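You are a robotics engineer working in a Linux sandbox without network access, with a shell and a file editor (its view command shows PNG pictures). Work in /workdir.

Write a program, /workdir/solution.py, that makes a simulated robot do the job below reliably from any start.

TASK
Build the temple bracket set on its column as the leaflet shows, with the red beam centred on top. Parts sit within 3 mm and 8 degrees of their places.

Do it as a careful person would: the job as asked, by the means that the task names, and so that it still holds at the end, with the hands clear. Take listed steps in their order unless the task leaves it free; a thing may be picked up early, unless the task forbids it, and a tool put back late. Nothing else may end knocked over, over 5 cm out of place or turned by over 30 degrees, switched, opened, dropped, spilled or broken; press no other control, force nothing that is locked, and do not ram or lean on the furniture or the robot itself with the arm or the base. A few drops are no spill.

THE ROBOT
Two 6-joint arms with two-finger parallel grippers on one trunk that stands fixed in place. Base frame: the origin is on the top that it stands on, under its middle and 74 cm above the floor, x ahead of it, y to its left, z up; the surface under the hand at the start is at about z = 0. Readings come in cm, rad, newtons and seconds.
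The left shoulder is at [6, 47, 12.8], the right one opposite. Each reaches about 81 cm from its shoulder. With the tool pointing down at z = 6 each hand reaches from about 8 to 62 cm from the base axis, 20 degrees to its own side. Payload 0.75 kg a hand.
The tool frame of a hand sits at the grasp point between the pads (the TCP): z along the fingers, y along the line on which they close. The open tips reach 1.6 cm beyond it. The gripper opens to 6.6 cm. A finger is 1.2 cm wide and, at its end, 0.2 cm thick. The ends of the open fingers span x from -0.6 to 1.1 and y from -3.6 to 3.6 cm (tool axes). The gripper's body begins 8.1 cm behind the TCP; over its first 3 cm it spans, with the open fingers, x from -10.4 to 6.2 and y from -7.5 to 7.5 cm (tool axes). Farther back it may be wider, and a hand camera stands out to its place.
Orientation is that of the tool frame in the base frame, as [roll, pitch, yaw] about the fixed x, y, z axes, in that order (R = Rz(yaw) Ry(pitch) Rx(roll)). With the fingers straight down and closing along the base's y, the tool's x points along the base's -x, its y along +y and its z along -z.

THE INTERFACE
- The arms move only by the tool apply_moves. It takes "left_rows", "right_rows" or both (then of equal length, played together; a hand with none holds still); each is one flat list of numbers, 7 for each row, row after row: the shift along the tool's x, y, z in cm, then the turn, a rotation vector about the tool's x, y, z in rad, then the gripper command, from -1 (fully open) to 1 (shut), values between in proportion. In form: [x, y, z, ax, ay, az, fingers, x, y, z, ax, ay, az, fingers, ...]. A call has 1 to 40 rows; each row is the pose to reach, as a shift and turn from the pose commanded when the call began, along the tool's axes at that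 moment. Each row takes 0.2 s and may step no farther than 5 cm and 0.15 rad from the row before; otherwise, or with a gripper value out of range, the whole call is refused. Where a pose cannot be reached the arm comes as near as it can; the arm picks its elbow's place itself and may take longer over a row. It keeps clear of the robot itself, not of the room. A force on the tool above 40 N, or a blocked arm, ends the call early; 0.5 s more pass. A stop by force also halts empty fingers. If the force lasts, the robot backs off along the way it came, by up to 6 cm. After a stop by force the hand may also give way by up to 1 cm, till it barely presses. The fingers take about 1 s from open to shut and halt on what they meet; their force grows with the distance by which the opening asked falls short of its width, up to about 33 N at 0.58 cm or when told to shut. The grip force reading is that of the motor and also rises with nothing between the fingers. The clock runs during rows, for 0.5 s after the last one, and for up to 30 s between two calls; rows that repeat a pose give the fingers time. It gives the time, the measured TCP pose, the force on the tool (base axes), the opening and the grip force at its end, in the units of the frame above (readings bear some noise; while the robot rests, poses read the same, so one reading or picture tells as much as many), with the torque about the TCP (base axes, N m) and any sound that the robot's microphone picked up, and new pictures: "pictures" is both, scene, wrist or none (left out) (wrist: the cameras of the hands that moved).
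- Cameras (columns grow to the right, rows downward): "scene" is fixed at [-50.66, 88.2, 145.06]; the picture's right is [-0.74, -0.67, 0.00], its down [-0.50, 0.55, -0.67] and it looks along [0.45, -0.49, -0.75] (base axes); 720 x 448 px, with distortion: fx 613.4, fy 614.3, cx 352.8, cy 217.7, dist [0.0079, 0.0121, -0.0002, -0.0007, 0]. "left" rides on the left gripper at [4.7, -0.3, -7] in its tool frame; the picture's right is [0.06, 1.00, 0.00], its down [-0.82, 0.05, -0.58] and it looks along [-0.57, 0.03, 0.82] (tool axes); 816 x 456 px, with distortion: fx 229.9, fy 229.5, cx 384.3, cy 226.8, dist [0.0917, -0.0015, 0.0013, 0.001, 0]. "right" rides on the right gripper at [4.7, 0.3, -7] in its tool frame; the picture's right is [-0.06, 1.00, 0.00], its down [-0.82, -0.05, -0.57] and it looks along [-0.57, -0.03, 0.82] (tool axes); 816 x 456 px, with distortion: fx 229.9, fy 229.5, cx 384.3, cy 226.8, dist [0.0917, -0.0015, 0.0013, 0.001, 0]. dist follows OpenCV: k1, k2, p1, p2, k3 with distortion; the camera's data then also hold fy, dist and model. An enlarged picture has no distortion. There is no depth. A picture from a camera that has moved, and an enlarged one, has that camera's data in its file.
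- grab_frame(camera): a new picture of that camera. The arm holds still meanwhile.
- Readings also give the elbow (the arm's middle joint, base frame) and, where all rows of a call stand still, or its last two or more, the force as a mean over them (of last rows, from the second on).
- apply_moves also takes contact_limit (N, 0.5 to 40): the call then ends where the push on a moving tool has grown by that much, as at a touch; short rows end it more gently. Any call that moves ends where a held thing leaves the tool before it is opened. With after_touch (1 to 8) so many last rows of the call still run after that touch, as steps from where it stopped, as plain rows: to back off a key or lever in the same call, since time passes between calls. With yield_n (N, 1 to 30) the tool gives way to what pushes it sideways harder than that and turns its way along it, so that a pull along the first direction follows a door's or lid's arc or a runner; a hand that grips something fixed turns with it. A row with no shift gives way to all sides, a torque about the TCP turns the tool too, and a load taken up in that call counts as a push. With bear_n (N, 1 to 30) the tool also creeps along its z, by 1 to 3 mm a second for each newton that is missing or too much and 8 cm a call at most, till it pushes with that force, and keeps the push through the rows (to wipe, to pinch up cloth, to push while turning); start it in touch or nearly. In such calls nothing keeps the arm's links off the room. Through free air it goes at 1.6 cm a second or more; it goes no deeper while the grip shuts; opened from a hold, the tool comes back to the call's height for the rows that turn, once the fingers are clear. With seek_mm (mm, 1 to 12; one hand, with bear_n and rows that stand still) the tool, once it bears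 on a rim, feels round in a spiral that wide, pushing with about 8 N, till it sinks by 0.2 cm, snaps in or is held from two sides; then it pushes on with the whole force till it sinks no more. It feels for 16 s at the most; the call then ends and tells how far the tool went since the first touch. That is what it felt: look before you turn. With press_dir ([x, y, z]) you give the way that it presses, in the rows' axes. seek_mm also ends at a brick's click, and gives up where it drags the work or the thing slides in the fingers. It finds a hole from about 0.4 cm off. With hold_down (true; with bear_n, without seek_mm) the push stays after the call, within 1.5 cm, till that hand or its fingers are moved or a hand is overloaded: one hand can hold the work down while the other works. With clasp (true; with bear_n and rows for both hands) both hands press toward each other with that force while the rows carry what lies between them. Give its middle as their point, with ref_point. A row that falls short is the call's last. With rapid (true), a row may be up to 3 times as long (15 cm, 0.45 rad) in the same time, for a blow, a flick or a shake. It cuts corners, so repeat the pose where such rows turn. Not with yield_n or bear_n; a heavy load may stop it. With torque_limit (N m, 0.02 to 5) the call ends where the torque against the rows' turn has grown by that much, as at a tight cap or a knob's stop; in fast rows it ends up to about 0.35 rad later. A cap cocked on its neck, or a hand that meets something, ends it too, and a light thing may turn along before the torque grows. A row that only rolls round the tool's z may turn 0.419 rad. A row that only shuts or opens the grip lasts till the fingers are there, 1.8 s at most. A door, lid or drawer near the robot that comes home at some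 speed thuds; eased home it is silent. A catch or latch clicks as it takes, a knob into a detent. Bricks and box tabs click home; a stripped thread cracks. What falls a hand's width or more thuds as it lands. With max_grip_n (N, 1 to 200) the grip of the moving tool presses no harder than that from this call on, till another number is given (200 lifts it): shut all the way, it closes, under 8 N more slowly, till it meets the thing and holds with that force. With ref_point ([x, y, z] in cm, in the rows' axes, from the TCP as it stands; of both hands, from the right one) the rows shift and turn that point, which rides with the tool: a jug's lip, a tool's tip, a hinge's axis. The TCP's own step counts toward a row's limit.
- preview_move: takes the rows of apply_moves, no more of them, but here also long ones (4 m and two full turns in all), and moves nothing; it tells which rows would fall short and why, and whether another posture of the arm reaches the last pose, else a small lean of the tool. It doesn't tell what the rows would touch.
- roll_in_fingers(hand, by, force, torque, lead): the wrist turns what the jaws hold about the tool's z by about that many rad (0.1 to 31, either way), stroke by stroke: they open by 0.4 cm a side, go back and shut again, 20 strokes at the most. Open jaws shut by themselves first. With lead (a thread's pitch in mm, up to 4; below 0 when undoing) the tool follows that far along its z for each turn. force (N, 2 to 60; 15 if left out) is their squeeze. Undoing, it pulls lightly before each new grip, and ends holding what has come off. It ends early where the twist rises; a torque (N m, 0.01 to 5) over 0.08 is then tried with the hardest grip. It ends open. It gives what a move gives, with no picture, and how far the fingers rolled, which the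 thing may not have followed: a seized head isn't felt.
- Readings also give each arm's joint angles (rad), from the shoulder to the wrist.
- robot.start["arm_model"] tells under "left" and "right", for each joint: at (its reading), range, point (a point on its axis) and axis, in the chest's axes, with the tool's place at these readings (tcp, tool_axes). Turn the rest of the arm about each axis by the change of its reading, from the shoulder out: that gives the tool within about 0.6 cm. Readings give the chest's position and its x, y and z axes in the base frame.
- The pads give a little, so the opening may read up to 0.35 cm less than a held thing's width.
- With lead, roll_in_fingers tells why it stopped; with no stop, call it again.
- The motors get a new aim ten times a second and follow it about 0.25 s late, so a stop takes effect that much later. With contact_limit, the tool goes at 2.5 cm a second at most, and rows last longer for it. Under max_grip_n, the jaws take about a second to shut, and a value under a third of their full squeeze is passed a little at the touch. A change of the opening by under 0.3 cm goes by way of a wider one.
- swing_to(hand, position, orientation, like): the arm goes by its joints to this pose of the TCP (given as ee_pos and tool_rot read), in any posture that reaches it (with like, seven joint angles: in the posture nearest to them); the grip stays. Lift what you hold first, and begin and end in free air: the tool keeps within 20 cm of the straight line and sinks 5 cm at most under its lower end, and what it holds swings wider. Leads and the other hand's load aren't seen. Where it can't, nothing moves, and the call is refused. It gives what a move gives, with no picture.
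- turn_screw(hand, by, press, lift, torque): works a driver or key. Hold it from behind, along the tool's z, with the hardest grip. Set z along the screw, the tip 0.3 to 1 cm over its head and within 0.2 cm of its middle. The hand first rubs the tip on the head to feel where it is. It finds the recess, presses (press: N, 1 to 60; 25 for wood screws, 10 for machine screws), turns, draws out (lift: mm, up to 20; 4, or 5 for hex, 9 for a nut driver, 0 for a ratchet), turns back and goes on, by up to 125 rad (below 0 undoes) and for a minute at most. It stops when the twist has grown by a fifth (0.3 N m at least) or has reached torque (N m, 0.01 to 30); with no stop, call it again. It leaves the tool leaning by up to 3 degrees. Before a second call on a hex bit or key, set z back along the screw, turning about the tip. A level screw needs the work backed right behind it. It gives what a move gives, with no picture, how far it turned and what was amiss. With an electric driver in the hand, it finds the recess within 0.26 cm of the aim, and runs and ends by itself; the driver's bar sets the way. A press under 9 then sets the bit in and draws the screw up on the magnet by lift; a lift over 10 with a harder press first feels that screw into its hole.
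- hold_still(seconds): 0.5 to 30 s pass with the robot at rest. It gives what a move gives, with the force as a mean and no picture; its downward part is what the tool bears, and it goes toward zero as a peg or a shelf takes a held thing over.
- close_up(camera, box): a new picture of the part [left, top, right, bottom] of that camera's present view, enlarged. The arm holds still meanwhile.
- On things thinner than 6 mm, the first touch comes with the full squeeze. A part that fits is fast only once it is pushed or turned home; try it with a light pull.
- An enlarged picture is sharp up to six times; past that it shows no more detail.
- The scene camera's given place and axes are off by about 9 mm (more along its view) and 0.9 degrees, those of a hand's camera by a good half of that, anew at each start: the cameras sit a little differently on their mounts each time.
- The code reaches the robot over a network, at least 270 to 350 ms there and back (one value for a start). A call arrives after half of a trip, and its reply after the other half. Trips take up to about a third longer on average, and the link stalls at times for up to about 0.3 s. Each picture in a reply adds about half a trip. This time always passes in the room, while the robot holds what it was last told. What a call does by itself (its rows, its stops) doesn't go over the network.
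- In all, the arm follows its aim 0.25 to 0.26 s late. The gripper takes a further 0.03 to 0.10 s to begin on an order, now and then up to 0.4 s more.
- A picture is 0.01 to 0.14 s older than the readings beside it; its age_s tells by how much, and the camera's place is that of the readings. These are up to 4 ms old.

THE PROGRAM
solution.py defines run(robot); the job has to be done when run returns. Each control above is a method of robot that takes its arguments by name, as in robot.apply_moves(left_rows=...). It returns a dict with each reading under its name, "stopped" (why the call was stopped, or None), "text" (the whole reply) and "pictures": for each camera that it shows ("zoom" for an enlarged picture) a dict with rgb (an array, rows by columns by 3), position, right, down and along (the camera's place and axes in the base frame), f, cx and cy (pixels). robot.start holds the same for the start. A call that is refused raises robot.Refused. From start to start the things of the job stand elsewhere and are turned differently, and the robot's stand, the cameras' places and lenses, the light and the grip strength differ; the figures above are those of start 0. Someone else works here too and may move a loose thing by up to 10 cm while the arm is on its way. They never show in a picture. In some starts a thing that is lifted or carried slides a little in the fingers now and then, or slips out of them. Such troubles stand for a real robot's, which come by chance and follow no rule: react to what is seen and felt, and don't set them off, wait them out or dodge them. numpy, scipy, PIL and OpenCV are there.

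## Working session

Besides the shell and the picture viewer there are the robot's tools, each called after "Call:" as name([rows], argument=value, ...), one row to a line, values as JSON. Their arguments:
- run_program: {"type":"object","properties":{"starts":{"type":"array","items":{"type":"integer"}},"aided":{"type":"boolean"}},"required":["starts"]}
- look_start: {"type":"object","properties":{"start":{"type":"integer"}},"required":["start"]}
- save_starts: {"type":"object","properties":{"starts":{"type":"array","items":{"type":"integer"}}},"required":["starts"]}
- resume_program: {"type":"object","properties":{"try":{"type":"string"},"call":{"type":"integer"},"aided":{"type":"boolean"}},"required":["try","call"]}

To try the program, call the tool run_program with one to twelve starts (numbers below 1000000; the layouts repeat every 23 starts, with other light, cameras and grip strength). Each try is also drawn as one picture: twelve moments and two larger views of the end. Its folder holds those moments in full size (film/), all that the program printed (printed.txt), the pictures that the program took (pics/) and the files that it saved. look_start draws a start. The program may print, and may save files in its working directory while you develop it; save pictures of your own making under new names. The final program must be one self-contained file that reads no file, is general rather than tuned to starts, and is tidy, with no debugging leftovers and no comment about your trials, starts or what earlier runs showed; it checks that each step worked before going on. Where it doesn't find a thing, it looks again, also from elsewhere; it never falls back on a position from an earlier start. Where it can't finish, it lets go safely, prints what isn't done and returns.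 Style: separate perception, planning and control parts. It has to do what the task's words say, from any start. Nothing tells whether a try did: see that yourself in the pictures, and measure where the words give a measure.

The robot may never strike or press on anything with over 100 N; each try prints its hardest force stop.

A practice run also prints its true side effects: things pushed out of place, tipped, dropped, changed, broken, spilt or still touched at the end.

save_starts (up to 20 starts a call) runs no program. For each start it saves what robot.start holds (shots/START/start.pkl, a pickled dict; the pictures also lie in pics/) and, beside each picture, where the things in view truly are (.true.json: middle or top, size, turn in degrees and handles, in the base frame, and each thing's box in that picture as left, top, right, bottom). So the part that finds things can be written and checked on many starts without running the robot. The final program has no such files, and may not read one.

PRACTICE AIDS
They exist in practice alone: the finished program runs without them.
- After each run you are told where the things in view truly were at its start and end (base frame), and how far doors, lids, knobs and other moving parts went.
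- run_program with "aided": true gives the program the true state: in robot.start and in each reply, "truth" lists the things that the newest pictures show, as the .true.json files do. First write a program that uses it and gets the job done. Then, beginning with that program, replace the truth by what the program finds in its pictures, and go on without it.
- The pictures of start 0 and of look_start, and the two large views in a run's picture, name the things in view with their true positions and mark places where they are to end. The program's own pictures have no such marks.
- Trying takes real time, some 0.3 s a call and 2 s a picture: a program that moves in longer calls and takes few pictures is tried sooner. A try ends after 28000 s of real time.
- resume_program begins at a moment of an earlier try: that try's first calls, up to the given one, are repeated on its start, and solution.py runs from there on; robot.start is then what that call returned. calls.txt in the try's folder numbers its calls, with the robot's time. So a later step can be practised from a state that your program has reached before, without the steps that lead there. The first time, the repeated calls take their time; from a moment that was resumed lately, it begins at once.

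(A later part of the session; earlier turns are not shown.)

```bash
cd /workdir; cat src/c_fit.py
```

```text
# ======================================================================
# Perception: fitting shapes to the edges in a picture
# ======================================================================

# Each material's log(red / green) and log(green / blue), less those of grey things.
TINT = np.array([(0, 0), (0.13, 0.3), (0.45, 0.2), (0.85, 0.12), (-0.02, -0.05), (0.2, 0.7), (0, 0), (0, 0)])
BLOOM = 0.3  # pixels by which a material may seem to spread over its neighbours

# A fit's rounds: first and last window (in likely errors), least window (in pixels),
# thinning of the samples, and the weight of one sample.
ROUNDS = [(1, 0.1, 1.5, 2, 0.15), (0.2, 0.02, 1, 1.5, 0.3), (0.04, 0.005, 0.7, 1, 0.5)]


def tint_of(rgb):
    return -np.diff(np.log(np.maximum(rgb, 0) + 10), axis=-1)


class Picture:
    """A picture without distortion, and the camera that took it."""

    def __init__(self, data, camera):
        self.rgb = np.asarray(data["rgb"], np.float32)
        self.size = np.array(self.rgb.shape[1::-1])
        self.focal = data["f"]
        self.centre = np.array([data["cx"], data["cy"]])
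        self.camera = camera

    def project(self, points):
        local = carry(inverse(self.camera.pose), points)
        return local[..., :2] / np.maximum(local[..., 2:], 0.01) * self.focal + self.centre

    def rays(self, pixels):
        flat = (pixels - self.centre) / self.focal
        return np.c_[flat, np.ones(len(flat))] @ self.camera.pose[:3, :3].T

    def holds(self, pixels, border=0):
        return ((pixels >= border) & (pixels <= self.size - 1 - border)).all(-1)


def read_pixels(image, pixels):
    return cv2.remap(image, pixels.astype(np.float32), None, cv2.INTER_LINEAR,
                     borderMode=cv2.BORDER_REPLICATE)


def cast(bodies, eye, rays):
    """Depth, normal and material of what each ray meets first."""
    depth = np.full(len(rays), 1e4)
    normal = np.zeros_like(rays)
    material = np.full(len(rays), ANYTHING)
    unit = rays / length(rays)[:, None]
    for body in bodies:
        frame = body.pose
        origin = carry(inverse(frame), eye)
        for solid in body.shape.solids:
            toward = frame[:3, :3] @ (solid.centre - origin)
            close = np.flatnonzero(toward @ toward - (unit @ toward) ** 2 < solid.radius ** 2)
            if not close.size:
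                continue
            normals = solid.planes[:, :3] @ frame[:3, :3].T
            slope = rays[close] @ normals.T + 1e-12
            crossing = -(solid.planes[:, :3] @ origin + solid.planes[:, 3]) / slope
            entries = np.where(slope < 0, crossing, -np.inf)
            entry = entries.max(1)
            hit = (entry > 0) & (entry < np.where(slope > 0, crossing, np.inf).min(1)) & (entry < depth[close])
            depth[close[hit]] = entry[hit]
            normal[close[hit]] = normals[entries[hit].argmax(1)]
            material[close[hit]] = solid.material
    return depth, normal, material


def edge_points(body, picture, spacing):
    """Points along a body's contours and sharp front edges, and the edges' directions."""
    frame = body.pose
    start, end, first, second = body.shape.edges.transpose(1, 0, 2)
    eye = carry(inverse(frame), picture.camera.pose[:3, 3])
    facing = ((eye - start) * first).sum(1) > 0, ((eye - start) * second).sum(1) > 0
    drawn = (facing[0] != facing[1]) | (facing[0] & ((first * second).sum(1) < 0.6))
    angle = np.arctan2(length(np.cross(start - eye, end - eye)), ((start - eye) * (end - eye)).sum(1))
    counts = np.diff(np.cumsum(drawn * angle * picture.focal / spacing).astype(int), prepend=0)
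    edge = np.repeat(np.arange(len(counts)), counts)
    share = (np.arange(len(edge)) - (np.cumsum(counts) - counts)[edge] + 0.5) / counts[edge]
    run = (end - start)[edge]
    return carry(frame, start[edge] + share[:, None] * run), run @ frame[:3, :3].T


class Outline:
    """Samples of the edges that the bodies should show in a picture."""

    def __init__(self, picture, bodies, spacing, covers=()):
        self.picture, self.bodies = picture, bodies
        found = [edge_points(body, picture, spacing) for body in bodies]
        owner = np.repeat(np.arange(len(bodies)), [len(points) for points, _ in found])
        points, runs = map(np.concatenate, zip(*found))
        inside = picture.holds(picture.project(points), 5)
        owner, points, runs = owner[inside], points[inside], runs[inside]
        pixels = picture.project(points)
        along = picture.project(points + 1e-3 * runs) - pixels
        across = along @ [[0, 1], [-1, 0]] / (length(along)[:, None] + 1e-12)

        eye = picture.camera.pose[:3, 3]
        rays = picture.rays(np.concatenate([pixels - 2 * across, pixels + 2 * across, pixels]))
        depth, normal, material = cast([*bodies, *covers], eye, rays)
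        step = np.abs(((eye + rays * depth[:, None] - np.tile(points, (3, 1))) * normal).sum(1))
        depth, material, step = (values.reshape(3, -1) for values in (depth, material, step))
        normal = normal.reshape(3, -1, 3)
        visible = depth[2] > (points - eye) @ picture.camera.pose[:3, 2] - 0.03
        sides = material[:2]
        fold = ((normal[0] * normal[1]).sum(1) < 0.8) | (step[:2].max(0) > 0.2)
        real = (sides[0] != sides[1]) | (fold & np.isin(sides[0], (WOOD, REDDISH, RED)))
        keep = visible & real & (sides != UNSURE).all(0)
        self.owner, self.points = owner[keep], points[keep]
        self.pixels, self.across = pixels[keep], across[keep]
        self.sides = sides[:, keep]
        self.contrast = self.sides[0] != self.sides[1]

    def slopes(self, nodes):
        """How far each sample shifts across its edge as each node moves along and about its own axes."""
        camera = self.picture.camera
        local = carry(inverse(camera.pose), self.points)
        pull = np.c_[self.across, -(self.across * local[:, :2]).sum(1) / local[:, 2]]
        pull = pull @ camera.pose[:3, :3].T * self.picture.focal / local[:, 2:]
        columns = [np.zeros((len(pull), 0))]
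        for node in nodes:
            frame = node.pose
            sign = np.array([body.rides_on(node) for body in self.bodies], int) - camera.rides_on(node)
            twist = np.cross(self.points - frame[:3, 3], pull)
            columns.append(np.c_[pull @ frame[:3, :3], twist @ frame[:3, :3]] * sign[self.owner, None])
        return np.hstack(columns)

    def bloom_slopes(self):
        each = np.eye(len(TINT))
        return each[self.sides[0]] - each[self.sides[1]]

    def rarity(self):
        """Weights by which the few samples on a long part's ends count as much as the many along it."""
        peers = (self.owner[:, None] == self.owner) & self.contrast
        return 1 / (((self.across @ self.across.T) ** 4 * peers).sum(1) + 12)

    def candidates(self, reach):
        """Offsets of the picture's edges near each sample, and how well each suits the materials."""
        if not len(self.pixels):
            return np.zeros((0, 6)), np.zeros((0, 6))
        steps = np.arange(-reach - 3, reach + 4)
        line = self.pixels[:, None] + steps[:, None] * self.across[:, None]
        along = (self.across @ [[0, 1], [-1, 0]])[:, None]
        profile = np.mean([read_pixels(self.picture.rgb, line + k * along) for k in range(-2, 3)], axis=0)
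        rough = self.contrast & np.isin(self.sides, (STONE, ANYTHING)).all(0)
        if rough.any():  # stone differs from the table by its speckles alone
            strips = [read_pixels(self.picture.rgb, line[rough] + k * along[rough]) for k in range(-12, 13, 2)]
            profile[rough] = 130 * np.tanh(np.std(strips, axis=0) / (0.15 * np.mean(strips, axis=0) + 2))
        change = length(gaussian_filter1d(profile, 0.9, axis=1, order=1))
        before, here, after = change[:, 2:-4], change[:, 3:-3], change[:, 4:-2]
        peak = (here > before) & (here >= after) & (here > 0.5 * np.maximum(change[:, 1:-5], change[:, 5:-1]))
        offset = steps[3:-3] + np.clip(0.5 * (before - after) / np.minimum(before - 2 * here + after, -1e-6), -1, 1)

        smooth = gaussian_filter1d(profile, 0.8, axis=1)
        tint, light = tint_of(smooth), smooth.mean(-1) + 10
        faint = 1.5 + 0.025 * light[:, 3:-3]
        weight = peak * here ** 2 / (here ** 2 + faint ** 2) * self.picture.holds(line[:, 3:-3], 2)
        weight = weight * self.suitability(tint[:, 6:] - tint[:, :-6], np.log(light[:, 6:] / light[:, :-6]), rough)
        best = np.argsort(-weight, axis=1)[:, :6]
        return np.take_along_axis(offset, best, 1), np.take_along_axis(weight, best, 1)

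    def suitability(self, tint_step, light_step, rough):
        wanted = (TINT[self.sides[1]] - TINT[self.sides[0]])[:, None]
        size = length(wanted) + 1e-6
        share = (tint_step * wanted).sum(-1) / size
        tinted = ramp(share / size, 0.1, 0.4) * ramp(share / (length(tint_step) + 1e-6), 0.6, 0.85)
        darker = self.sides == np.where(rough, ANYTHING, BLACK)
        brightening = light_step * np.where(darker[0], 1, -1)[:, None]
        dark = np.where(rough[:, None], ramp(brightening, 0.2, 0.7), 0.3 + 0.7 * ramp(brightening, 0.05, 0.35))
        alike = 0.7 * ramp(length(tint_step), 0.45, 0.25)
        return np.where(size > 0.2, tinted, np.where(self.contrast[:, None], dark, alike))


@dataclass
class Match:
    """How well a body's outline lies on edges of the pictures."""
    samples: int  # on borders between materials
    border: float  # share of those that lie on a suitable edge
    folds: float  # strength of the edges under the samples within one material

    def holds(self, share=0.6, samples=12):
        return self.samples >= samples and self.border >= share


def agree(slopes, offsets, weights, stiffness, start, widths, trust):
    """The step that brings samples onto edges, looked for in ever narrower windows."""
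    step = np.zeros(len(start))
    for width in widths:
        miss = offsets - (slopes @ step)[:, None]
        odds = weights * np.exp(-0.5 * (miss / width[:, None]) ** 2)
        odds *= (trust / width ** 2 / (odds.sum(1) + 0.15))[:, None]
        normal = slopes.T @ (slopes * odds.sum(1)[:, None]) + np.diag(stiffness)
        step = np.linalg.solve(normal, slopes.T @ (odds * offsets).sum(1) - stiffness * start)
    return step


def fit(pictures, bodies, freedom, covers=(), spacing=5.0, scatter=0.0):
    """Moves nodes so that the bodies lie on the pictures' edges, and gives each body's Match.

    freedom maps each node that may move to its likely error along and about its own axes.
    With scatter, the search begins that many likely errors off, at random.
    """
    nodes = list(freedom)
    expected = [node.local if node.expected is None else node.expected for node in nodes]
    for node in nodes:
        node.local = node.local @ moved(np.eye(4), scatter * RANDOM.normal(size=6) * freedom[node])
    blooms = len(pictures) * len(TINT)
    sigma = np.concatenate([*freedom.values(), np.full(blooms, BLOOM)]) + 1e-5
    for wide, narrow, floor, thinning, trust in ROUNDS:
        outlines = [Outline(picture, bodies, spacing * thinning, covers) for picture in pictures]
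        slopes = np.c_[np.concatenate([outline.slopes(nodes) for outline in outlines]),
                       block_diag(*(outline.bloom_slopes() for outline in outlines))]
        spread = np.minimum(length(slopes * sigma), 40)
        reach = int(min(2.5 * wide * spread.max(initial=0) + 5, 70))
        offsets, weights = map(np.concatenate, zip(*(outline.candidates(reach) for outline in outlines)))
        contrast = np.concatenate([outline.contrast for outline in outlines])
        usable = weights * (contrast | (spread * wide < 4))[:, None]
        start = np.concatenate([*(offset_from(node.local, old) for node, old in zip(nodes, expected)),
                                np.zeros(blooms)])
        widths = np.hypot(floor, np.geomspace(wide, narrow, 10)[:, None] * spread)
        step = agree(slopes, offsets, usable, sigma ** -2, start, widths, trust)
        for node, own in zip(nodes, step[:-blooms].reshape(-1, 6)):
            node.local = node.local @ moved(np.eye(4), own)

    strength = (weights * (np.abs(offsets - (slopes @ step)[:, None]) < 1.5)).max(1)
    owner = np.concatenate([outline.owner for outline in outlines])
    rarity = np.concatenate([outline.rarity() for outline in outlines])
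    matches = {}
    for index, body in enumerate(bodies):
        border, folds = (owner == index) & contrast, strength[(owner == index) & ~contrast]
        matches[body] = Match(border.sum(), rarity[border] @ (strength[border] > 0.15) / (rarity[border].sum() + 1e-9),
                              folds.sum() / (len(folds) + 2))
    return matches


def overall(matches):
    """The Match of several bodies together."""
    counts = np.array([match.samples for match in matches])
    shares = counts / max(counts.sum(), 1)
    return Match(counts.sum(), shares @ [match.border for match in matches],
                 shares @ [match.folds for match in matches])


def best_fit(pictures, bodies, freedom, covers=(), tries=6, enough=0.88, witnesses=None):
    """Fits from several beginnings, until one is good enough, and keeps the best."""
    beginning = {node: node.local for node in freedom}
    results = []
    for attempt in range(tries):
        restore(beginning)
        matches = fit(pictures, bodies, freedom, covers, scatter=1.2 * (attempt > 0))
        total = overall([matches[body] for body in witnesses or bodies])
        merit = total.border * total.samples / (total.samples + 5)
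        results.append((merit + 0.2 * total.folds, matches, {node: node.local for node in freedom}))
        if merit >= enough:
            break
    _, matches, poses = max(results, key=lambda result: result[0])
    restore(poses)
    return matches


def settle(pictures, bodies, freedom, wide, covers):
    """A fit that searches farther where it must. wide maps nodes to their greater
    likely errors and to the bodies that show whether the node has been found."""
    matches = best_fit(pictures, bodies, freedom, covers, 3, 0.8)
    for node, (sigma, witnesses) in wide.items():
        near = overall([matches[body] for body in witnesses])
        if near.border < 0.8:
            before, expected = {node: node.local for node in freedom}, node.expected
            best_fit(pictures, bodies, {node: sigma}, covers, 10, witnesses=witnesses)
            node.expected = None if expected is None else node.local
            farther = best_fit(pictures, bodies, freedom, covers, 1)
            far = overall([farther[body] for body in witnesses])
            if far.border * min(far.samples / max(near.samples, 1), 1) > near.border + 0.05:
                matches = farther
            else:
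                restore(before)
                node.expected = expected
    return matches


def movement(before, after, bodies, covers):
    """By about how many pixels the bodies' edges have moved between two pictures from one place."""
    outline = Outline(before, bodies, 4, covers)
    pixels = outline.pixels[outline.candidates(3)[1].max(1) > 0.3]
    first, second = (cv2.GaussianBlur(picture.rgb, None, 2) for picture in (before, after))
    change, slope = (cv2.blur(length(values) ** 2, (5, 5))
                     for values in (second - first, np.dstack(np.gradient(first, axis=(0, 1)))))
    return np.median(read_pixels(np.sqrt(change / (slope + 1)), pixels[None])) if len(pixels) > 20 else 0.0


def restore(poses):
    for node, local in poses.items():
        node.local = local
```

```bash
cd /workdir; cat src/d_find.py src/e_room.py src/f_kin.py
```

```text
# ======================================================================
# Perception: finding parts on the table
# ======================================================================

CELL = 0.25


def colour_maps(picture):
    """For each pixel, how much it looks like wood, reddish wood, red lacquer and something grey."""
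    tint = tint_of(cv2.GaussianBlur(picture.rgb, (0, 0), 1))
    sparse = tint[::4, ::4].reshape(-1, 2)
    grey = sparse[(np.abs(sparse) < (0.25, 0.35)).all(1) & (picture.rgb[::4, ::4, 1].ravel() > 35)]
    if len(grey):
        tint = tint - np.median(grey, axis=0)
    strength, hue = length(tint), np.degrees(np.arctan2(tint[..., 1], tint[..., 0]))
    return {
        WOOD: ramp(strength, 0.11, 0.21) * ramp(hue, 38, 48) * ramp(hue, 110, 95),
        GOLD: ramp(strength, 0.15, 0.3) * ramp(hue, 38, 48) * ramp(hue, 110, 95),
        REDDISH: ramp(strength, 0.1, 0.24) * ramp(hue - 45 * np.minimum(strength, 0.7), -27, -17) * ramp(hue, 48, 38),
        RED: ramp(strength, 0.25, 0.45) * ramp(hue, -20, -10) * ramp(hue, 26, 16),
        ANYTHING: ramp(strength, 0.35, 0.2)}


class TopView:
    """A picture laid flat on a level plane, with the evidence for each material in each cell."""

    def __init__(self, picture, low, high, height=1.2, covers=()):
        self.low, self.height = np.asarray(low, float), height
        self.eye = picture.camera.pose[:3, 3]
        xs, ys = (np.arange(start, end, CELL) for start, end in zip(low, high))
        self.points = np.stack(np.broadcast_arrays(xs[None], ys[:, None], height), -1)
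        pixels = picture.project(self.points)
        self.seen = picture.holds(pixels, 1)
        if covers:
            depth = cast(covers, self.eye, self.points.reshape(-1, 3) - self.eye)[0]
            hidden = (depth < 1).reshape(self.seen.shape).astype(np.uint8)
            self.seen &= cv2.dilate(hidden, np.ones((3, 3))) == 0
        blur = max(0.3 * CELL * picture.focal / length(self.points.mean((0, 1)) - self.eye), 0.3)

        def flat(image):
            return read_pixels(cv2.GaussianBlur(image.astype(np.float32), (0, 0), blur), pixels)

        self.evidence = {material: flat(image) for material, image in colour_maps(picture).items()}
        grey = self.evidence[ANYTHING]
        light = np.log(picture.rgb.mean(-1) + 10)
        self.light = flat(light)
        disc = cv2.getStructuringElement(cv2.MORPH_ELLIPSE, (25, 25))
        plain = cv2.morphologyEx(self.light, cv2.MORPH_OPEN, np.ones((7, 7)))
        dark = grey * ramp(cv2.morphologyEx(plain, cv2.MORPH_CLOSE, disc) - self.light, 0.08, 0.4)
        self.evidence[BLACK] = cv2.morphologyEx(dark, cv2.MORPH_CLOSE, np.ones((7, 7)))  # bridges glare
        grain = flat(np.abs(cv2.GaussianBlur(light, (0, 0), 0.6) - cv2.GaussianBlur(light, (0, 0), 2)))
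        self.grain = cv2.medianBlur(grain, 5) * grey

    def template(self, shape, frame, material, place):
        """The cells that a material of the shape covers when it stands at the place."""
        half = int((length(shape.high[:2]) + shape.high[2] + 2) / CELL)
        image = np.zeros((2 * half + 1, 2 * half + 1), np.uint8)
        for solid in shape.solids:
            rays = carry(frame, solid.corners) + [*place, 0] - self.eye
            flat = self.eye[:2] + rays[:, :2] * (self.height - self.eye[2]) / np.minimum(rays[:, 2:], -1)
            corners = cv2.convexHull((((flat - place) / CELL + half) * 16).astype(np.int32))
            cv2.fillConvexPoly(image, corners, int(solid.material == material), shift=4)
        return image

    def scores(self, kind, frame, place, window):
        """How well the kind, turned as the frame is, explains the evidence around each cell of the window."""
        inside = self.template(kind.shape, frame, kind.material, place)
        ring = cv2.dilate(inside, np.ones((7, 7))) - inside
        kernel = (inside / (inside.sum() + 1) - 0.8 * ring / (ring.sum() + 1)).astype(np.float32)
        size = len(kernel)
        evidence = np.pad(np.where(self.seen, self.evidence[kind.material], 0.25).astype(np.float32), size // 2)
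        rows, columns = window
        return cv2.matchTemplate(evidence[rows.start:rows.stop + size - 1, columns.start:columns.stop + size - 1],
                                 kernel, cv2.TM_CCORR)

    def guesses(self, kind, limit):
        """Scores and poses, best first, at which a part of this kind may lie."""
        best, yaws = np.zeros(self.seen.shape, np.float32), np.zeros(self.seen.shape)
        solid = cv2.blur(self.evidence[kind.material] * self.seen, (5, 5)) > 0.45
        tile = int(max(0.4 * length(self.points.mean((0, 1)) - self.eye), 8) / CELL)
        count = 1 if kind is COLUMN else int(kind.period * max(length(kind.shape.high[:2]), 3.9))
        for top, left in itertools.product(*(range(0, size, tile) for size in best.shape)):
            window = slice(top, min(top + tile, best.shape[0])), slice(left, min(left + tile, best.shape[1]))
            if not solid[window].any() and kind is not COLUMN:
                continue
            place = self.points[window].mean((0, 1))[:2]
            for yaw in np.arange(count) * kind.period / count:
                scores = self.scores(kind, upright(0, 0, 0, yaw), place, window)
                yaws[window][scores > best[window]] = yaw
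                best[window] = np.maximum(best[window], scores)
        peaks = np.argwhere((best == cv2.dilate(best, np.ones((11, 11)))) & (best > 0.25))
        peaks = sorted(map(tuple, peaks), key=lambda cell: -best[cell])[:limit]
        return [(best[cell], upright(*self.points[cell][:2], 0, yaws[cell])) for cell in peaks]


def foot_yaw(picture, column, covers):
    """The direction of the long side of the column's speckled foot, and how clearly it shows."""
    centre = column.pose[:2, 3]
    view = TopView(picture, centre - 12, centre + 12, FOOT[2] - 0.4, covers)
    usable = view.seen & (cv2.erode(view.evidence[ANYTHING], np.ones((5, 5))) > 0.5)
    offsets, grain = view.points[usable][:, :2] - centre, view.grain[usable]
    yaws, scores = np.radians(np.arange(0, 180, 2)), []
    for yaw in yaws:
        beyond = (np.abs(offsets @ rot_z(yaw)[:2, :2]) - FOOT[:2]).max(1)
        inside, around = grain[beyond < 0], grain[(beyond > 0) & (beyond < 3)]
        inside, around = inside.sum() / (len(inside) + 50), around.sum() / (len(around) + 1)
        scores.append((inside - around) / (inside + around + 1e-6))
    return yaws[np.argmax(scores)], max(scores)


def trim_share(picture, part, maps, covers):
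    """The share of a part's pegs, tenon or caps in view that show in their colour."""
    trims = [solid for solid in part.shape.solids if solid.material not in (part.kind.material, STONE)]
    if not trims:
        return 1.0
    eye = picture.camera.pose[:3, 3]
    spots = carry(part.pose, [solid.centre + (0.8 if solid.material == GOLD else 0.1) * UP for solid in trims])
    pixels = picture.project(spots)
    shown = picture.holds(pixels, 2) & (cast([part, *covers], eye, spots - eye)[2] == trims[0].material)
    if not shown.any():
        return 0.7
    image = cv2.dilate(maps[WOOD].astype(np.float32), np.ones((3, 3)))
    return ramp(read_pixels(image, pixels[shown][None]), 0.1, 0.6).mean()


SLIDE = np.array([0.4, 0.4, 0, 0, 0, 0.1])


def trim_shift(picture, part, maps, covers):
    """How far a long part must slide lengthwise for its pegs or caps to show."""
    shifts = np.arange(-4, 4.1, 0.25)
    shares = [trim_share(picture, Part(part.kind, part.pose @ pose((shift, 0, 0))), maps, covers) for shift in shifts]
    return shifts[np.argmax(uniform_filter1d(shares, 3) + shares - 0.03 * np.abs(shifts))]


def core_points(part):
    half = part.shape.high[0] - 1
    return carry(part.pose, [(x, 0, 1.28) for x in np.linspace(-half, half, int(2 * half) + 2)])


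def share_in_view(picture, part, covers):
    eye, points = picture.camera.pose[:3, 3], core_points(part)
    return np.mean(picture.holds(picture.project(points)) & (cast(covers, eye, points - eye)[0] > 1))


def examine(picture, kind, frame, rest, doubt, maps, covers):
    """Refines a guess. Gives its merit, how sure it is and the part; doubt is the camera's likely error."""
    stand = Body(None, frame)
    part = Part(kind, rest, stand)
    freedom = {stand: SLIDE + doubt}
    weight = 1.0
    if kind is COLUMN:
        fit([picture], [part], {stand: 2 * SLIDE + doubt}, covers, 3)
        yaw, clearness = foot_yaw(picture, part, covers)
        stand.local = upright(*stand.local[:2, 3], 0, yaw)
        weight = ramp(clearness, 0, 0.15)
    match = fit([picture], [part], freedom, covers, 3)[part]
    if kind is not COLUMN and match.border > 0.3 and trim_share(picture, part, maps, covers) < 0.8:
        stand.local = stand.local @ pose((trim_shift(picture, part, maps, covers), 0, 0))
        match = fit([picture], [part], freedom, covers, 3)[part]
    details = ramp(match.folds, -0.1, 0.45) if kind.material == WOOD else trim_share(picture, part, maps, covers)
    weight *= ramp(match.samples, 5, 20) * ramp(share_in_view(picture, part, covers), -1.5, 1)
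    eye = picture.camera.pose[:3, 3]
    ray = carry(stand.pose, 1.5 * UP) - eye
    stand.local = upright(*(eye + ray * (1.5 - eye[2]) / ray[2])[:2], 0, yaw_of(stand.pose))
    part.attach(None)
    merit = match.border + (match.folds if kind.material == WOOD else 0.3 * details)
    return merit, weight * details * match.border, part


def identify(picture, kind, frame, *setting):
    """The part that best explains a guess, standing or fallen over, and how sure it is."""
    def best(turns, falls):
        return max((examine(picture, kind, frame @ upright(0, 0, 0, turn), resting(kind.shape, rot(fall)), *setting)
                    for turn in turns for fall in falls), key=lambda option: option[0])

    merit, sureness, part = best((0, np.pi / 2) if kind is SMALL_BLOCK else (0,), [(0, 0, 0)])
    if kind.falls and 0.15 < sureness < 0.95:
        other = best(np.arange(0, 6, np.pi / 4 if kind.material == WOOD else np.pi), kind.falls)
        if other[0] > merit + 0.05:
            merit, sureness, part = other
    return part, sureness


def overlap(first, second):
    return second.shape.distance(carry(inverse(second.pose), core_points(first)), 1).min() < 0.4


def find_parts(picture, kinds, low, high, doubt=0.0, covers=(), hints=()):
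    """Parts of the given kinds that may lie in a stretch of the table, each with how sure it is.
    Glare can hide a part's colour, so the places of the hints are examined in any case."""
    view = TopView(picture, low, high, covers=covers)
    maps = colour_maps(picture)
    found = {}
    for kind in kinds:
        guesses = view.guesses(kind, 12 if kind is SMALL_BLOCK else 4)
        guesses += [(1, upright(*hint.middle[:2], 0, yaw_of(hint.pose)) @ pose((0, aside, 0)))
                    for hint in hints if hint.kind is kind for aside in (0, -1, 1, -2, 2)]
        for score, frame in guesses:
            if not any(sureness > 0.9 and overlap(Part(kind, frame), other) for other, sureness in found.items()):
                part, sureness = identify(picture, kind, frame, doubt, maps, covers)
                found[part] = sureness * ramp(score, 0, 0.35)
    return found


def distinct(found, least):
    """The surest of the found parts that do not overlap each other."""
    kept = []
    for part in sorted(found, key=found.get, reverse=True):
        if found[part] > least and not any(overlap(part, other) for other in kept):
            kept.append(part)
    return kept


# ======================================================================
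# Perception: the room
# ======================================================================

LEAFLET_WIDTH = 42


def block(xs, ys, zs):
    return Shape([Solid(cuboid(xs, ys, zs))])


CLUTTER = block((22, 70), (3, 80), (0, 13))


def line_contrast(picture, axis, levels, span, slant):
    """For level lines across an axis at several slants: the step in colour over each, all along it."""
    slants = np.radians(np.arange(-slant, slant + 0.1, 0.5))
    along = np.arange(*span, 1.0)
    image = np.log(cv2.GaussianBlur(picture.rgb, (0, 0), 0.8) + 10)
    steps = []
    for slant in slants:
        level = levels[:, None] + np.tan(slant) * (along - along.mean())
        points = np.stack(np.broadcast_arrays(*(level, along)[::1 - 2 * axis], 0.0), -1)
        beyond, before = (picture.project(points + shift * np.eye(3)[axis]) for shift in (0.5, -0.5))
        steps.append((read_pixels(image, beyond) - read_pixels(image, before)) * picture.holds(beyond)[..., None])
    return slants, along, np.array(steps)


def find_wall(picture, axis, nearest, farthest, span):
    """The first wall between two levels of an axis. If none shows, it is taken to be at the nearest."""
    outward = np.sign(farthest - nearest)
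    levels = np.arange(nearest, farthest, outward * CELL)
    slants, along, steps = line_contrast(picture, axis, levels, span, 2.5)
    scores = np.quantile(length(median_filter(steps, (1, 1, 11, 1))), 0.4, axis=-1)
    best = scores.max(0)
    clear = (best == maximum_filter1d(best, 13)) & (best > max(0.6 * best.max(), 0.06))
    first = np.argmax(clear)
    slant = slants[scores[:, first].argmax()] * clear.any()
    foot = (levels[first], along.mean())[::1 - 2 * axis]
    facing = np.arctan2(outward * axis, outward * (1 - axis)) + (2 * axis - 1) * slant
    return Body(block((0, 30), (-150, 150), (-1, 150)), upright(*foot, 0, facing))


def find_leaflet(picture):
    """The leaflet's stand, from the bright edge at its foot."""
    levels = np.arange(44, 66, CELL)
    slants, along, steps = line_contrast(picture, 0, levels, (-70, 40), 7)
    scores = uniform_filter1d(np.clip(steps.min(-1), 0, 0.7), LEAFLET_WIDTH, mode="constant")
    slant, level, middle = np.unravel_index(scores.argmax(), scores.shape)
    x = levels[level] + np.tan(slants[slant]) * (along[middle] - along.mean())
    half = LEAFLET_WIDTH / 2 + 1
    stand = [(back, y, z) for back, z in [(0, 0), (16, 26.5), (19.5, 0)] for y in (-half, half)]
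    return Body(Shape([Solid(stand)]), upright(x, along[middle] - 0.5, 0, -slants[slant]))


# ======================================================================
# Planning: kinematics
# ======================================================================

SIDES = ("left", "right")
SHOULDER = {"left": np.array([6, 47, 12.8]), "right": np.array([6, -47, 12.8])}
JOINT_SIGNS = {"left": np.array([-1, 1, 1, -1, 1, -1]), "right": np.ones(6)}
UPPER_ARM, FOREARM, HAND, BEND = 30.585, 30.0, 19.97, 0.196
LOWEST = np.array([-3.0, -1.7, 0.1, -2.9, 0.15, -2.95])
HIGHEST = np.array([3.0, 1.17, 3.0, 2.9, 2.12, 2.95])
FULL_OPENING = 6.6
DOWN = np.diag([-1.0, 1.0, -1.0])


def links(side, joints):
    """Elbows, wrists and tool poses for rows of joint angles."""
    waist, shoulder, elbow = np.transpose(joints)[:3]
    upper = Rotation.from_euler("ZY", np.c_[waist, shoulder + BEND])
    fore = Rotation.from_euler("ZY", np.c_[waist, shoulder + elbow])
    hand = (fore * Rotation.from_euler("ZYZ", np.asarray(joints)[:, 3:])).as_matrix()
    elbows = SHOULDER[side] + upper.apply(UPPER_ARM * UP)
    wrists = elbows + fore.apply(FOREARM * UP)
    tools = np.tile(np.eye(4), (len(hand), 1, 1))
    tools[:, :3, :3], tools[:, :3, 3] = hand, wrists + HAND * hand[:, :, 2]
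    return elbows, wrists, tools


def tool_at(side, joints):
    return links(side, [joints])[2][0]


def stretch(side, tool):
    """Distance from the shoulder to the wrist."""
    return length(tool[:3, 3] - HAND * tool[:3, 2] - SHOULDER[side])


def joints_for(side, tool):
    """Joint angles for a tool pose, elbow up. Out of reach, the arm points straight at it."""
    wrist = tool[:3, 3] - HAND * tool[:3, 2] - SHOULDER[side]
    span = np.clip(length(wrist), 1, UPPER_ARM + FOREARM - 1e-3)
    lift = np.arccos((UPPER_ARM ** 2 + span ** 2 - FOREARM ** 2) / (2 * UPPER_ARM * span))
    fold = np.arccos((UPPER_ARM ** 2 + FOREARM ** 2 - span ** 2) / (2 * UPPER_ARM * FOREARM))
    waist = np.arctan2(wrist[1], wrist[0])
    shoulder = np.arctan2(length(wrist[:2]), wrist[2]) - lift - BEND
    elbow = np.pi - fold + BEND
    rest = (rot_z(waist) @ rot_y(shoulder + elbow)).T @ tool[:3, :3]
    return np.array([waist, shoulder, elbow, np.arctan2(rest[1, 2], rest[0, 2]),
                     np.arccos(np.clip(rest[2, 2], -1, 1)), np.arctan2(rest[2, 1], -rest[2, 0])])
```

```bash
cd /workdir; cat src/g_plan.py
```

```text
# ======================================================================
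# Planning: clearance and paths
# ======================================================================

TABLE = Body(block((-50, 150), (-200, 200), (-20, 0)))
MAST = Body(Shape([Solid(round_taper([(5.5, 0), (5, 6)])), Solid(round_taper([(3.5, 6), (3.5, 100)]))]))
BASE_SHAPE = Shape([Solid(round_taper([(10.5, 0), (10.5, 1.5)])), Solid(round_taper([(7, 0), (7, 8), (5.5, 16)]))])
BERTH_SHAPE = Shape([Solid(round_taper([(13, 0), (13, 5)])), Solid(round_taper([(10.5, 6), (5.5, 15)]))])
BASES = [Body(BASE_SHAPE, pose(SHOULDER[side] * (1, 1, 0))) for side in SIDES]
BERTHS = [Body(BERTH_SHAPE, base.pose) for base in BASES]  # within these the robot may refuse to go
HAND_SHAPE = Shape([Solid(cuboid(*box)) for box in HAND_BOXES])
LINK_SHAPE = block((-3.2, 3.2), (-4.2, 4.2), (-2, 33))


def grid(box, spacing):
    return cuboid(*(np.linspace(low, high, int((high - low) / spacing) + 2) for low, high in box))


HAND_POINTS = np.array([point for box in HAND_BOXES for point in grid(box, 3.2)])


def finger_points(opening):
    sections = [(1.6, -0.3, 0.8, 0.2), (0.7, -0.55, 0.9, 0.55), (-0.2, -0.87, 1.07, 0.97),
                (-1.5, -1.4, 1.4, 1.55), (-3, -2.1, 2.1, 2.1), (-5, -2.9, 2.9, 2.3)]
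    return np.array([(x, side * (opening / 2 + y), z) for z, back, front, outer in sections
                     for x in (back, front) for y in (0, outer) for side in (-1, 1)])


def link_bodies(side, joints):
    """The upper arm and the forearm."""
    waist = rot_z(joints[0])
    return [Body(LINK_SHAPE, pose(SHOULDER[side], waist @ rot_y(joints[1] + BEND))),
            Body(LINK_SHAPE, pose(links(side, [joints])[0][0], waist @ rot_y(joints[1] + joints[2])))]


def carry_all(frames, points):
    frames = np.asarray(frames)
    return points @ frames[:, :3, :3].transpose(0, 2, 1) + frames[:, None, :3, 3]


def clearance(points, obstacles, limit=4.0):
    flat = points.reshape(-1, 3)
    result = np.full(len(flat), limit)
    extent = cuboid(*((axis.min(), axis.max()) for axis in flat.T))
    for body in obstacles:
        into_body = inverse(body.pose)
        corners = carry(into_body, extent)
        if (corners.min(0) < body.shape.high + limit).all() and (corners.max(0) > body.shape.low - limit).all():
            result = np.minimum(result, body.shape.distance(carry(into_body, flat), limit))
    return result.reshape(points.shape[:-1])


def arm_clearance(arm, joints, points, obstacles):
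    """For rows of joint angles: the clearance of points on the tool, then of the forearm and the upper arm."""
    elbows, wrists, tools = links(arm.side, joints)
    tools[:, :3, 3] += arm.error[:3]
    tools[:, :3, :3] = rot(arm.error[3:]) @ tools[:, :3, :3]
    spots = carry_all(tools, points)
    upper = (elbows - SHOULDER[arm.side])[:, None] / UPPER_ARM
    from_shoulder = spots - SHOULDER[arm.side]
    beside = from_shoulder - upper * np.clip((from_shoulder * upper).sum(-1, keepdims=True), 0, UPPER_ARM)
    forearm = elbows[:, None] + np.linspace(0, 1, 7)[:, None] * (wrists - elbows)[:, None]
    bends = SHOULDER[arm.side] + Rotation.from_euler("ZY", np.asarray(joints)[:, :2]).apply(UPPER_ARM * UP)
    return np.c_[np.minimum(clearance(spots, obstacles), length(beside) - 2.5),
                 clearance(forearm, obstacles, 8.0).min(1) - 4, clearance(bends, obstacles, 10.0) - 6]


def densify(path, step):
    """Joint angles along a path, no more than the step apart."""
    return np.concatenate([path[:1]] + [np.linspace(start, end, int(np.abs(end - start).max() / step) + 2)[1:]
                                        for start, end in zip(path, path[1:])])


def detour(side, start, goal, share, boldness):
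    """A random posture above the way from start to goal."""
    shares = np.clip(share + RANDOM.normal(0, 0.5 * boldness * RANDOM.random(), 6), -0.2, 1.2)
    joints = start + shares * (goal - start)
    tool = shifted(tool_at(side, joints), [*RANDOM.normal(0, 4 * boldness, 2), RANDOM.uniform(0, 22)])
    outward = rot_z(joints[0])[:, 0]
    for _ in range(30):
        tool = shifted(tool, -outward * (stretch(side, tool) > 57.5))
    return np.clip(np.r_[joints_for(side, tool)[:5], joints[5]], LOWEST, HIGHEST)


def find_path(arm, goal, obstacles):
    """Joint angles that lead to the goal well clear of everything, or None."""
    start, points = arm.joints, arm.outline_points()
    marks = np.r_[points, [-HAND * UP] * 2]  # the wrist stands for the two links
    ends = carry_all(links(arm.side, [start, goal])[2], marks)
    end_gaps = arm_clearance(arm, [start, goal], points, obstacles)

    def shortfall(joints):
        spots = carry_all(links(arm.side, joints)[2], marks)
        needed = np.minimum(0.75 * end_gaps, end_gaps - 0.2)[:, None] + 0.12 * length(spots - ends[:, None])
        return (np.minimum(needed.min(0), 3.5) - arm_clearance(arm, joints, points, obstacles)).max()

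    def effort(path):
        return length(np.diff(path, axis=0) * (1.6, 1.6, 1.2, 1, 1, 0.8)).sum()

    least, best = 1.5, None
    for boldness in np.linspace(0.2, 2.4, 12):
        paths = [np.array([start, detour(arm.side, start, goal, 0.1, boldness),
                           detour(arm.side, start, goal, 0.9, boldness), goal]) for _ in range(24)]
        for path in sorted([np.array([start, goal])] + paths, key=effort):
            lack = shortfall(densify(path, 0.3))
            if lack < least:
                lack = shortfall(densify(path, 0.05))
            if lack <= 0:
                return path
            if lack < least:
                least, best = lack, path
    return best


# ======================================================================
# Planning: grasps, seats and places to pass a part on
# ======================================================================

PAD = np.array([0.25, 0, 1.0])  # the middle of the pads' grip, in the tool's frame
HOPELESS = 100.0


@dataclass(eq=False)
class Grasp:
    tool: np.ndarray  # in the part's frame
    width: float
    cost: float
    builds: bool  # whether the camera sees enough of the joint to build with it


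def grasps_of(kind):
    """Grips are (turn of the hand, place along the part, height, width, cost, fit for building)."""
    if kind is SMALL_BLOCK:
        grips = [(0, 0, 1.6, 3.1, 0, True), (np.pi / 2, 0, 1.0, 3.1, 4, True)]
    elif kind is LARGE_BLOCK:
        grips = [(0, 0, 1.6, 5.7, 0, True), (np.pi / 2, 0, 1.6, 5.7, 0, True)]
    else:
        building = {SHORT_REDDISH: [(2.1, 2.15, 0.3), (4.0, 1.7, 0)], SHORT_BLACK: [(2.1, 2.15, 0), (4.0, 1.7, 0.3)],
                    LONG_REDDISH: [(2.3, 1.6, 0)], LONG_BLACK: [(2.5, 1.7, 0), (3.4, 1.8, 0.3)],
                    BEAM: [(2.8, 1.2, 0)]}[kind]
        grips = [(0, along, height, 1.8, cost, True) for along, height, cost in building]
        grips += [(0, along, 1.3 if kind is BEAM else 1.6, 1.8, (along / 4) ** 2, False)
                  for along in (-6.5, -4, -2.2, 4.5, 6.5) if abs(along) < kind.shape.high[0] - 2.4]
    best_lean = {LARGE_BLOCK: -0.45, SMALL_BLOCK: -0.1}.get(kind, 0)  # lets the camera see under a block
    return [Grasp(upright(0, 0, 0, turn + flip) @ pose((along, 0, height), rot_y(lean) @ DOWN) @ pose(-PAD),
                  width, cost + ((lean - best_lean) / 0.4) ** 2, builds)
            for turn, along, height, width, cost, builds in grips
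            for flip in (0, np.pi) for lean in np.radians(np.arange(-50, 51, 10))]


def righting_grasps_of(kind):
    """Grips on a part that has fallen over. A block is taken with the hand leaning toward its top,
    so that leaning the other way rights it. A long part is taken by its top and its underside."""
    if kind.material == WOOD:
        height, width = 1.6 if kind is LARGE_BLOCK else 1.15, 2 * kind.shape.high[1]
        return [Grasp(upright(0, 0, height, turn) @ pose(rotation=rot_y(lean) @ DOWN) @ pose(-PAD),
                      width, 15 * abs(lean), False)
                for turn in np.arange(4) * np.pi / 2 for lean in np.radians(np.arange(-175, 181, 5))]
    width = min(kind.shape.high[2], ARM_HEIGHT)
    return [Grasp(upright(0, 0, width / 2, flip) @ pose((along, 0, 0), rot_x(roll) @ rot_y(lean) @ DOWN)
                  @ pose(-PAD - (0, 0, 0.1)), width, (lean / 0.4) ** 2, False)
            for flip in (0, np.pi) for along in (-2.8, 2.8) for roll in (-np.pi / 2, np.pi / 2)
            for lean in np.radians(np.arange(-40, 41, 10))]


GRASPS = {kind: grasps_of(kind) for kind in KINDS if kind is not COLUMN}
RIGHTING_GRASPS = {kind: righting_grasps_of(kind) for kind in GRASPS}


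def grasps_at(kind, frame):
    return (RIGHTING_GRASPS if fallen(frame) else GRASPS)[kind]


def way_out(tool, rise):
    """The poses through which a hand leaves a part: up along the pads' faces, then back."""
    upward = UP - tool[2, 1] * tool[:3, 1]
    raised = shifted(tool, rise * upward)
    return raised, shifted(raised @ pose((0, 0, -5)), upward)


def pose_costs(arm, tools, openings, obstacles, rise):
    """How awkward each tool pose is, with the way out of it."""
    costs = np.full(len(tools), HOPELESS)
    error = arm.error
    readings = [moved(tool, -error) for tool in tools]
    spans = np.array([stretch(arm.side, shifted(reading, rise * UP)) for reading in readings])
    possible = (spans < 59.6) & (np.array(tools)[:, 2, 2] < -0.5)
    for opening in set(openings):
        chosen = np.flatnonzero(possible & (np.array(openings) == opening))
        if not chosen.size:
            continue
        joints = np.array([joints_for(arm.side, reading) for index in chosen
                           for reading in (readings[index], *way_out(readings[index], rise))])
        room = np.minimum(joints - LOWEST, HIGHEST - joints).reshape(len(chosen), -1).min(1)
        points = np.r_[finger_points(opening), HAND_POINTS]
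        doubt = np.minimum(0.1 + 0.075 * np.r_[length(points - (0, 0, 1.6)), HAND, HAND], 1)
        gap = (arm_clearance(arm, joints, points, obstacles) / doubt).reshape(len(chosen), -1).min(1)
        berth = clearance(carry_all(readings, points)[chosen], BERTHS).min(1)
        costs[chosen] = (4 * ramp(spans[chosen], 56, 59.6) ** 2 + 5 * ramp(room, 0.15, 0) ** 2
                         + 12 * ramp(gap, 3, 0) ** 3 + 12 * ramp(berth, 1, -2)
                         + HOPELESS * ((room < 0) | (gap < 0) | (berth < -2)))
    return costs


def pick_options(arm, kind, frame, obstacles, rolls=(0,)):
    """For each grasp: the cost of taking the part with it, and the tool's pose for that.

    Beside a wall the hand may come in rolled; the part then rights itself between the pads.
    """
    grasps = grasps_at(kind, frame)
    tools = [frame @ grasp.tool @ pose(PAD, rot_x(roll)) @ pose(-PAD) for roll in rolls for grasp in grasps]
    openings = [min(grasp.width + 1.2, FULL_OPENING) for grasp in grasps] * len(rolls)
    costs = pose_costs(arm, tools, openings, obstacles, 2.5).reshape(len(rolls), -1)
    costs += 14 * np.abs(rolls)[:, None] + [grasp.cost for grasp in grasps]
    return costs.min(0), [tools[roll * len(grasps) + index] for index, roll in enumerate(costs.argmin(0))]


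def place_costs(arm, kind, frame, grasps, obstacles, rise):
    """Costs of setting a part down, for each of the alike poses and each grasp."""
    tools = [target @ grasp.tool for target in alike_poses(kind, frame) for grasp in grasps]
    openings = [grasp.width + 0.6 for grasp in grasps] * (len(tools) // len(grasps))
    return pose_costs(arm, tools, openings, obstacles, rise).reshape(-1, len(grasps))


def seat_of(step, built):
    """Where a step's part fits the parts built so far as they really sit."""
    def implied(number):
        return built[number].pose @ inverse(STEPS[number].place) @ step.place

    nominal = implied(0)
    offset = offset_from(implied(step.base), nominal)
    if step.kind is SMALL_BLOCK:
        return moved(nominal, np.r_[nominal[:3, :3] @ offset[:3], 0, 0, offset[5]])
    if step.across:
        along = np.array([(inverse(step.place) @ STEPS[number].place)[0, 3] for number in step.across])
        aside = np.array([offset_from(built[number].pose, nominal)[1] for number in step.across])
        offset[1] = aside.mean()
        offset[5] = (along @ aside + offset[5]) / (along @ along + 1)
    if step.along:
        offset[0] = np.mean([offset_from(built[number].pose, nominal)[0] for number in step.along])
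    return nominal @ upright(*offset[:3], offset[5] - np.clip(offset[5], -0.003, 0.003))


@dataclass
class Move:
    """A part is taken by an arm. If there is a spot, it is to be set down there."""
    cost: float
    arm: object
    part: Part
    grasp: Grasp
    tool: np.ndarray  # in the part's frame, as the hand comes in
    spot: np.ndarray = None
    uses: int = 0  # how often the hand has tried to go on with this grip


class Planner:
    """Chooses how a part gets to its seat, given what stands where."""

    def __init__(self, arms, fixed, parts, step, seat):
        self.arms, self.fixed, self.parts, self.kind = arms, fixed, parts, step.kind
        self.centre = (seat @ inverse(step.place))[:2, 3]
        grasps = GRASPS[self.kind]
        unfit = np.array([HOPELESS * (not grasp.builds) for grasp in grasps])
        self.building = {arm: place_costs(arm, self.kind, seat, grasps, fixed, step.entry + 2).min(0) + unfit
                         for arm in arms}

    def around(self, part):
        return self.fixed + [other for other in self.parts if other is not part]

    def plan(self, parts, whim):
        """The best move for any one of the parts. The whim stirs the costs, to try other ways."""
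        parts = [part for part in parts if fallen(part.pose)] or parts
        takings = {}
        for part, arm in itertools.product(parts, self.arms):
            costs, tools = pick_options(arm, self.kind, part.pose, self.around(part))
            if 4 < costs.min() < 1.3 * HOPELESS:
                costs, tools = pick_options(arm, self.kind, part.pose, self.around(part), (0, -0.17, 0.17, -0.34, 0.34))
            costs += 10 * ramp(length(part.pose[:2, 3] - self.centre), 10, 22) * (len(parts) > 1)  # first those in the way
            takings[part, arm] = costs + whim * RANDOM.random(len(costs)), tools
        best = min((self.cheapest(part, arm, *taking, self.further(arm, part.pose))
                    for (part, arm), taking in takings.items()), key=lambda move: move.cost)
        floor = min(costs.min() for costs, _ in takings.values()) + min(map(min, self.building.values()))
        if best.cost < floor + 6:
            return best
        part = min(takings, key=lambda key: takings[key][0].min())[0]
        for relay in self.relays(part, {arm: takings[part, arm] for arm in self.arms}, whim):
            best = min(best, relay, key=lambda move: move.cost)
            if best.cost < floor + 4:
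                break
        return best

    def cheapest(self, part, arm, costs, tools, further, spot=None):
        index = np.argmin(costs + further)
        while costs[index] < HOPELESS and arm.refuses(tools[index]):
            costs[index] += HOPELESS
            index = np.argmin(costs + further)
        return Move((costs + further)[index], arm, part, grasps_at(self.kind, part.pose)[index],
                    inverse(part.pose) @ tools[index], spot)

    def further(self, arm, frame):
        return 0 if fallen(frame) else self.building[arm]

    def onward(self, spot, around):
        """The cost of going on with a part that has been set down at a spot."""
        return min((pick_options(arm, self.kind, spot, around)[0] + self.further(arm, spot)).min() for arm in self.arms)

    def relays(self, part, takings, whim):
        """Moves to free spots from which the part can be built in."""
        around = self.around(part)
        givers = [arm for arm, (costs, _) in takings.items() if costs.min() < HOPELESS]
        for crowding, spot in self.free_spots(around, givers) if givers else []:
            onward = self.onward(spot, around)
            for arm in givers if onward < HOPELESS else []:
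                setting = place_costs(arm, self.kind, spot, GRASPS[self.kind], around, 4).min(0)
                yield self.cheapest(part, arm, *takings[arm],
                                    setting + onward + crowding + 3 + whim * RANDOM.random(), spot)

    def spot_for_held(self, arm):
        """Where the part in a hand is best set down, as nearly upright as the hand can lean."""
        hanging = DOWN @ arm.held.local[:3, :3]
        axis = np.cross(hanging[:, 2], UP)
        tilt = np.arctan2(length(axis), hanging[2, 2])
        righting = min(tilt, 0.7) if self.kind.material == WOOD else tilt * (not arm.holds_sideways())
        rest = resting(self.kind.shape, rot(axis * righting / (length(axis) + 1e-9)) @ hanging)
        around, options = self.around(arm.held), []
        for crowding, stand in self.free_spots(around, [arm]):
            for spot in (stand @ rest, stand @ upright(0, 0, 0, np.pi) @ rest):
                options.append((crowding + place_costs(arm, self.kind, spot, [arm.grasp()], around, 4).min(), spot))
        cost, spot = min(sorted(options, key=lambda option: option[0])[:16],
                         key=lambda option: option[0] + 0.5 * min(self.onward(option[1], around), HOPELESS))
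        return spot if cost < HOPELESS else None

    def handover(self, giver):
        """A pose in the air for a part held sideways, and the move by which the other hand takes it there."""
        part, taker = giver.held, next(arm for arm in self.arms if arm is not giver)
        frames = [upright(*RANDOM.uniform((12, -12, 7, 0), (46, 12, 30, 2 * np.pi)))
                  @ pose(rotation=rot_x(RANDOM.choice((-1, 1)) * RANDOM.uniform(0.7, 0.87))) for _ in range(1200)]
        frames = [frame for frame in frames if frame[:2, 2] @ SHOULDER[taker.side][:2] > 22]
        tools = [frame @ inverse(part.local) for frame in frames]
        costs = pose_costs(giver, tools, [FULL_OPENING] * len(tools), self.around(part), 3)
        costs += 0.1 * np.array(frames)[:, 2, 3]
        costs += HOPELESS * (clearance(carry_all(tools, giver.outline_points()), self.around(part)).min(1) < 3)
        grasps = [grasp for grasp in GRASPS[self.kind] if not grasp.builds]
        options = []
        for index in np.argsort(costs)[:25]:
            hand = [Body(body.shape, tools[index] @ inverse(giver.tool.pose) @ body.pose)
                    for body in (giver.tool, *giver.fingers)]
            taking = pose_costs(taker, [frames[index] @ grasp.tool for grasp in grasps], [4.0] * len(grasps),
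                                self.around(part) + hand, 3) + [grasp.cost for grasp in grasps]
            grasp = grasps[taking.argmin()]
            options.append((frames[index], Move(costs[index] + taking.min(), taker, part, grasp, grasp.tool)))
        return min(options, key=lambda option: option[1].cost)

    def free_spots(self, around, givers, count=30):
        """Varied poses on the table, with room around them and near to a giver and a builder."""
        shape = self.kind.shape
        spots = np.array([upright(x, y, 0, yaw) for x in np.arange(8, 54, 2.5) for y in np.arange(-45, 25, 2.5)
                          for yaw in np.arange(0, self.kind.period - 0.01, np.pi / 12)])
        footprint = np.array(grid([*zip(shape.low[:2], shape.high[:2]), (1.5, 1.5)], 2.5))[::2]
        gaps = clearance(carry_all(spots, footprint), [body for body in around if body is not TABLE]).min(1)
        crowding = 4 * ramp(gaps, 4, 1) ** 2 + HOPELESS * (gaps < 1.2)

        def strain(arm):
            away = spots[:, :2, 3] - SHOULDER[arm.side][:2]
            lengthwise = np.abs((away * spots[:, :2, 0]).sum(1)) / length(away)
            return (np.maximum(length(away) - 47 - 6 * lengthwise, 0) / 5) ** 2 + 4 * ramp(length(away), 32, 18)

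        rank = (crowding + np.min([strain(arm) for arm in givers], axis=0)
                + np.min([strain(arm) + self.building[arm].min() for arm in self.arms], axis=0))
        order = np.argsort(rank + RANDOM.random(len(rank)))[:count]
        return [(crowding[index], spots[index]) for index in order if rank[index] < HOPELESS]
```

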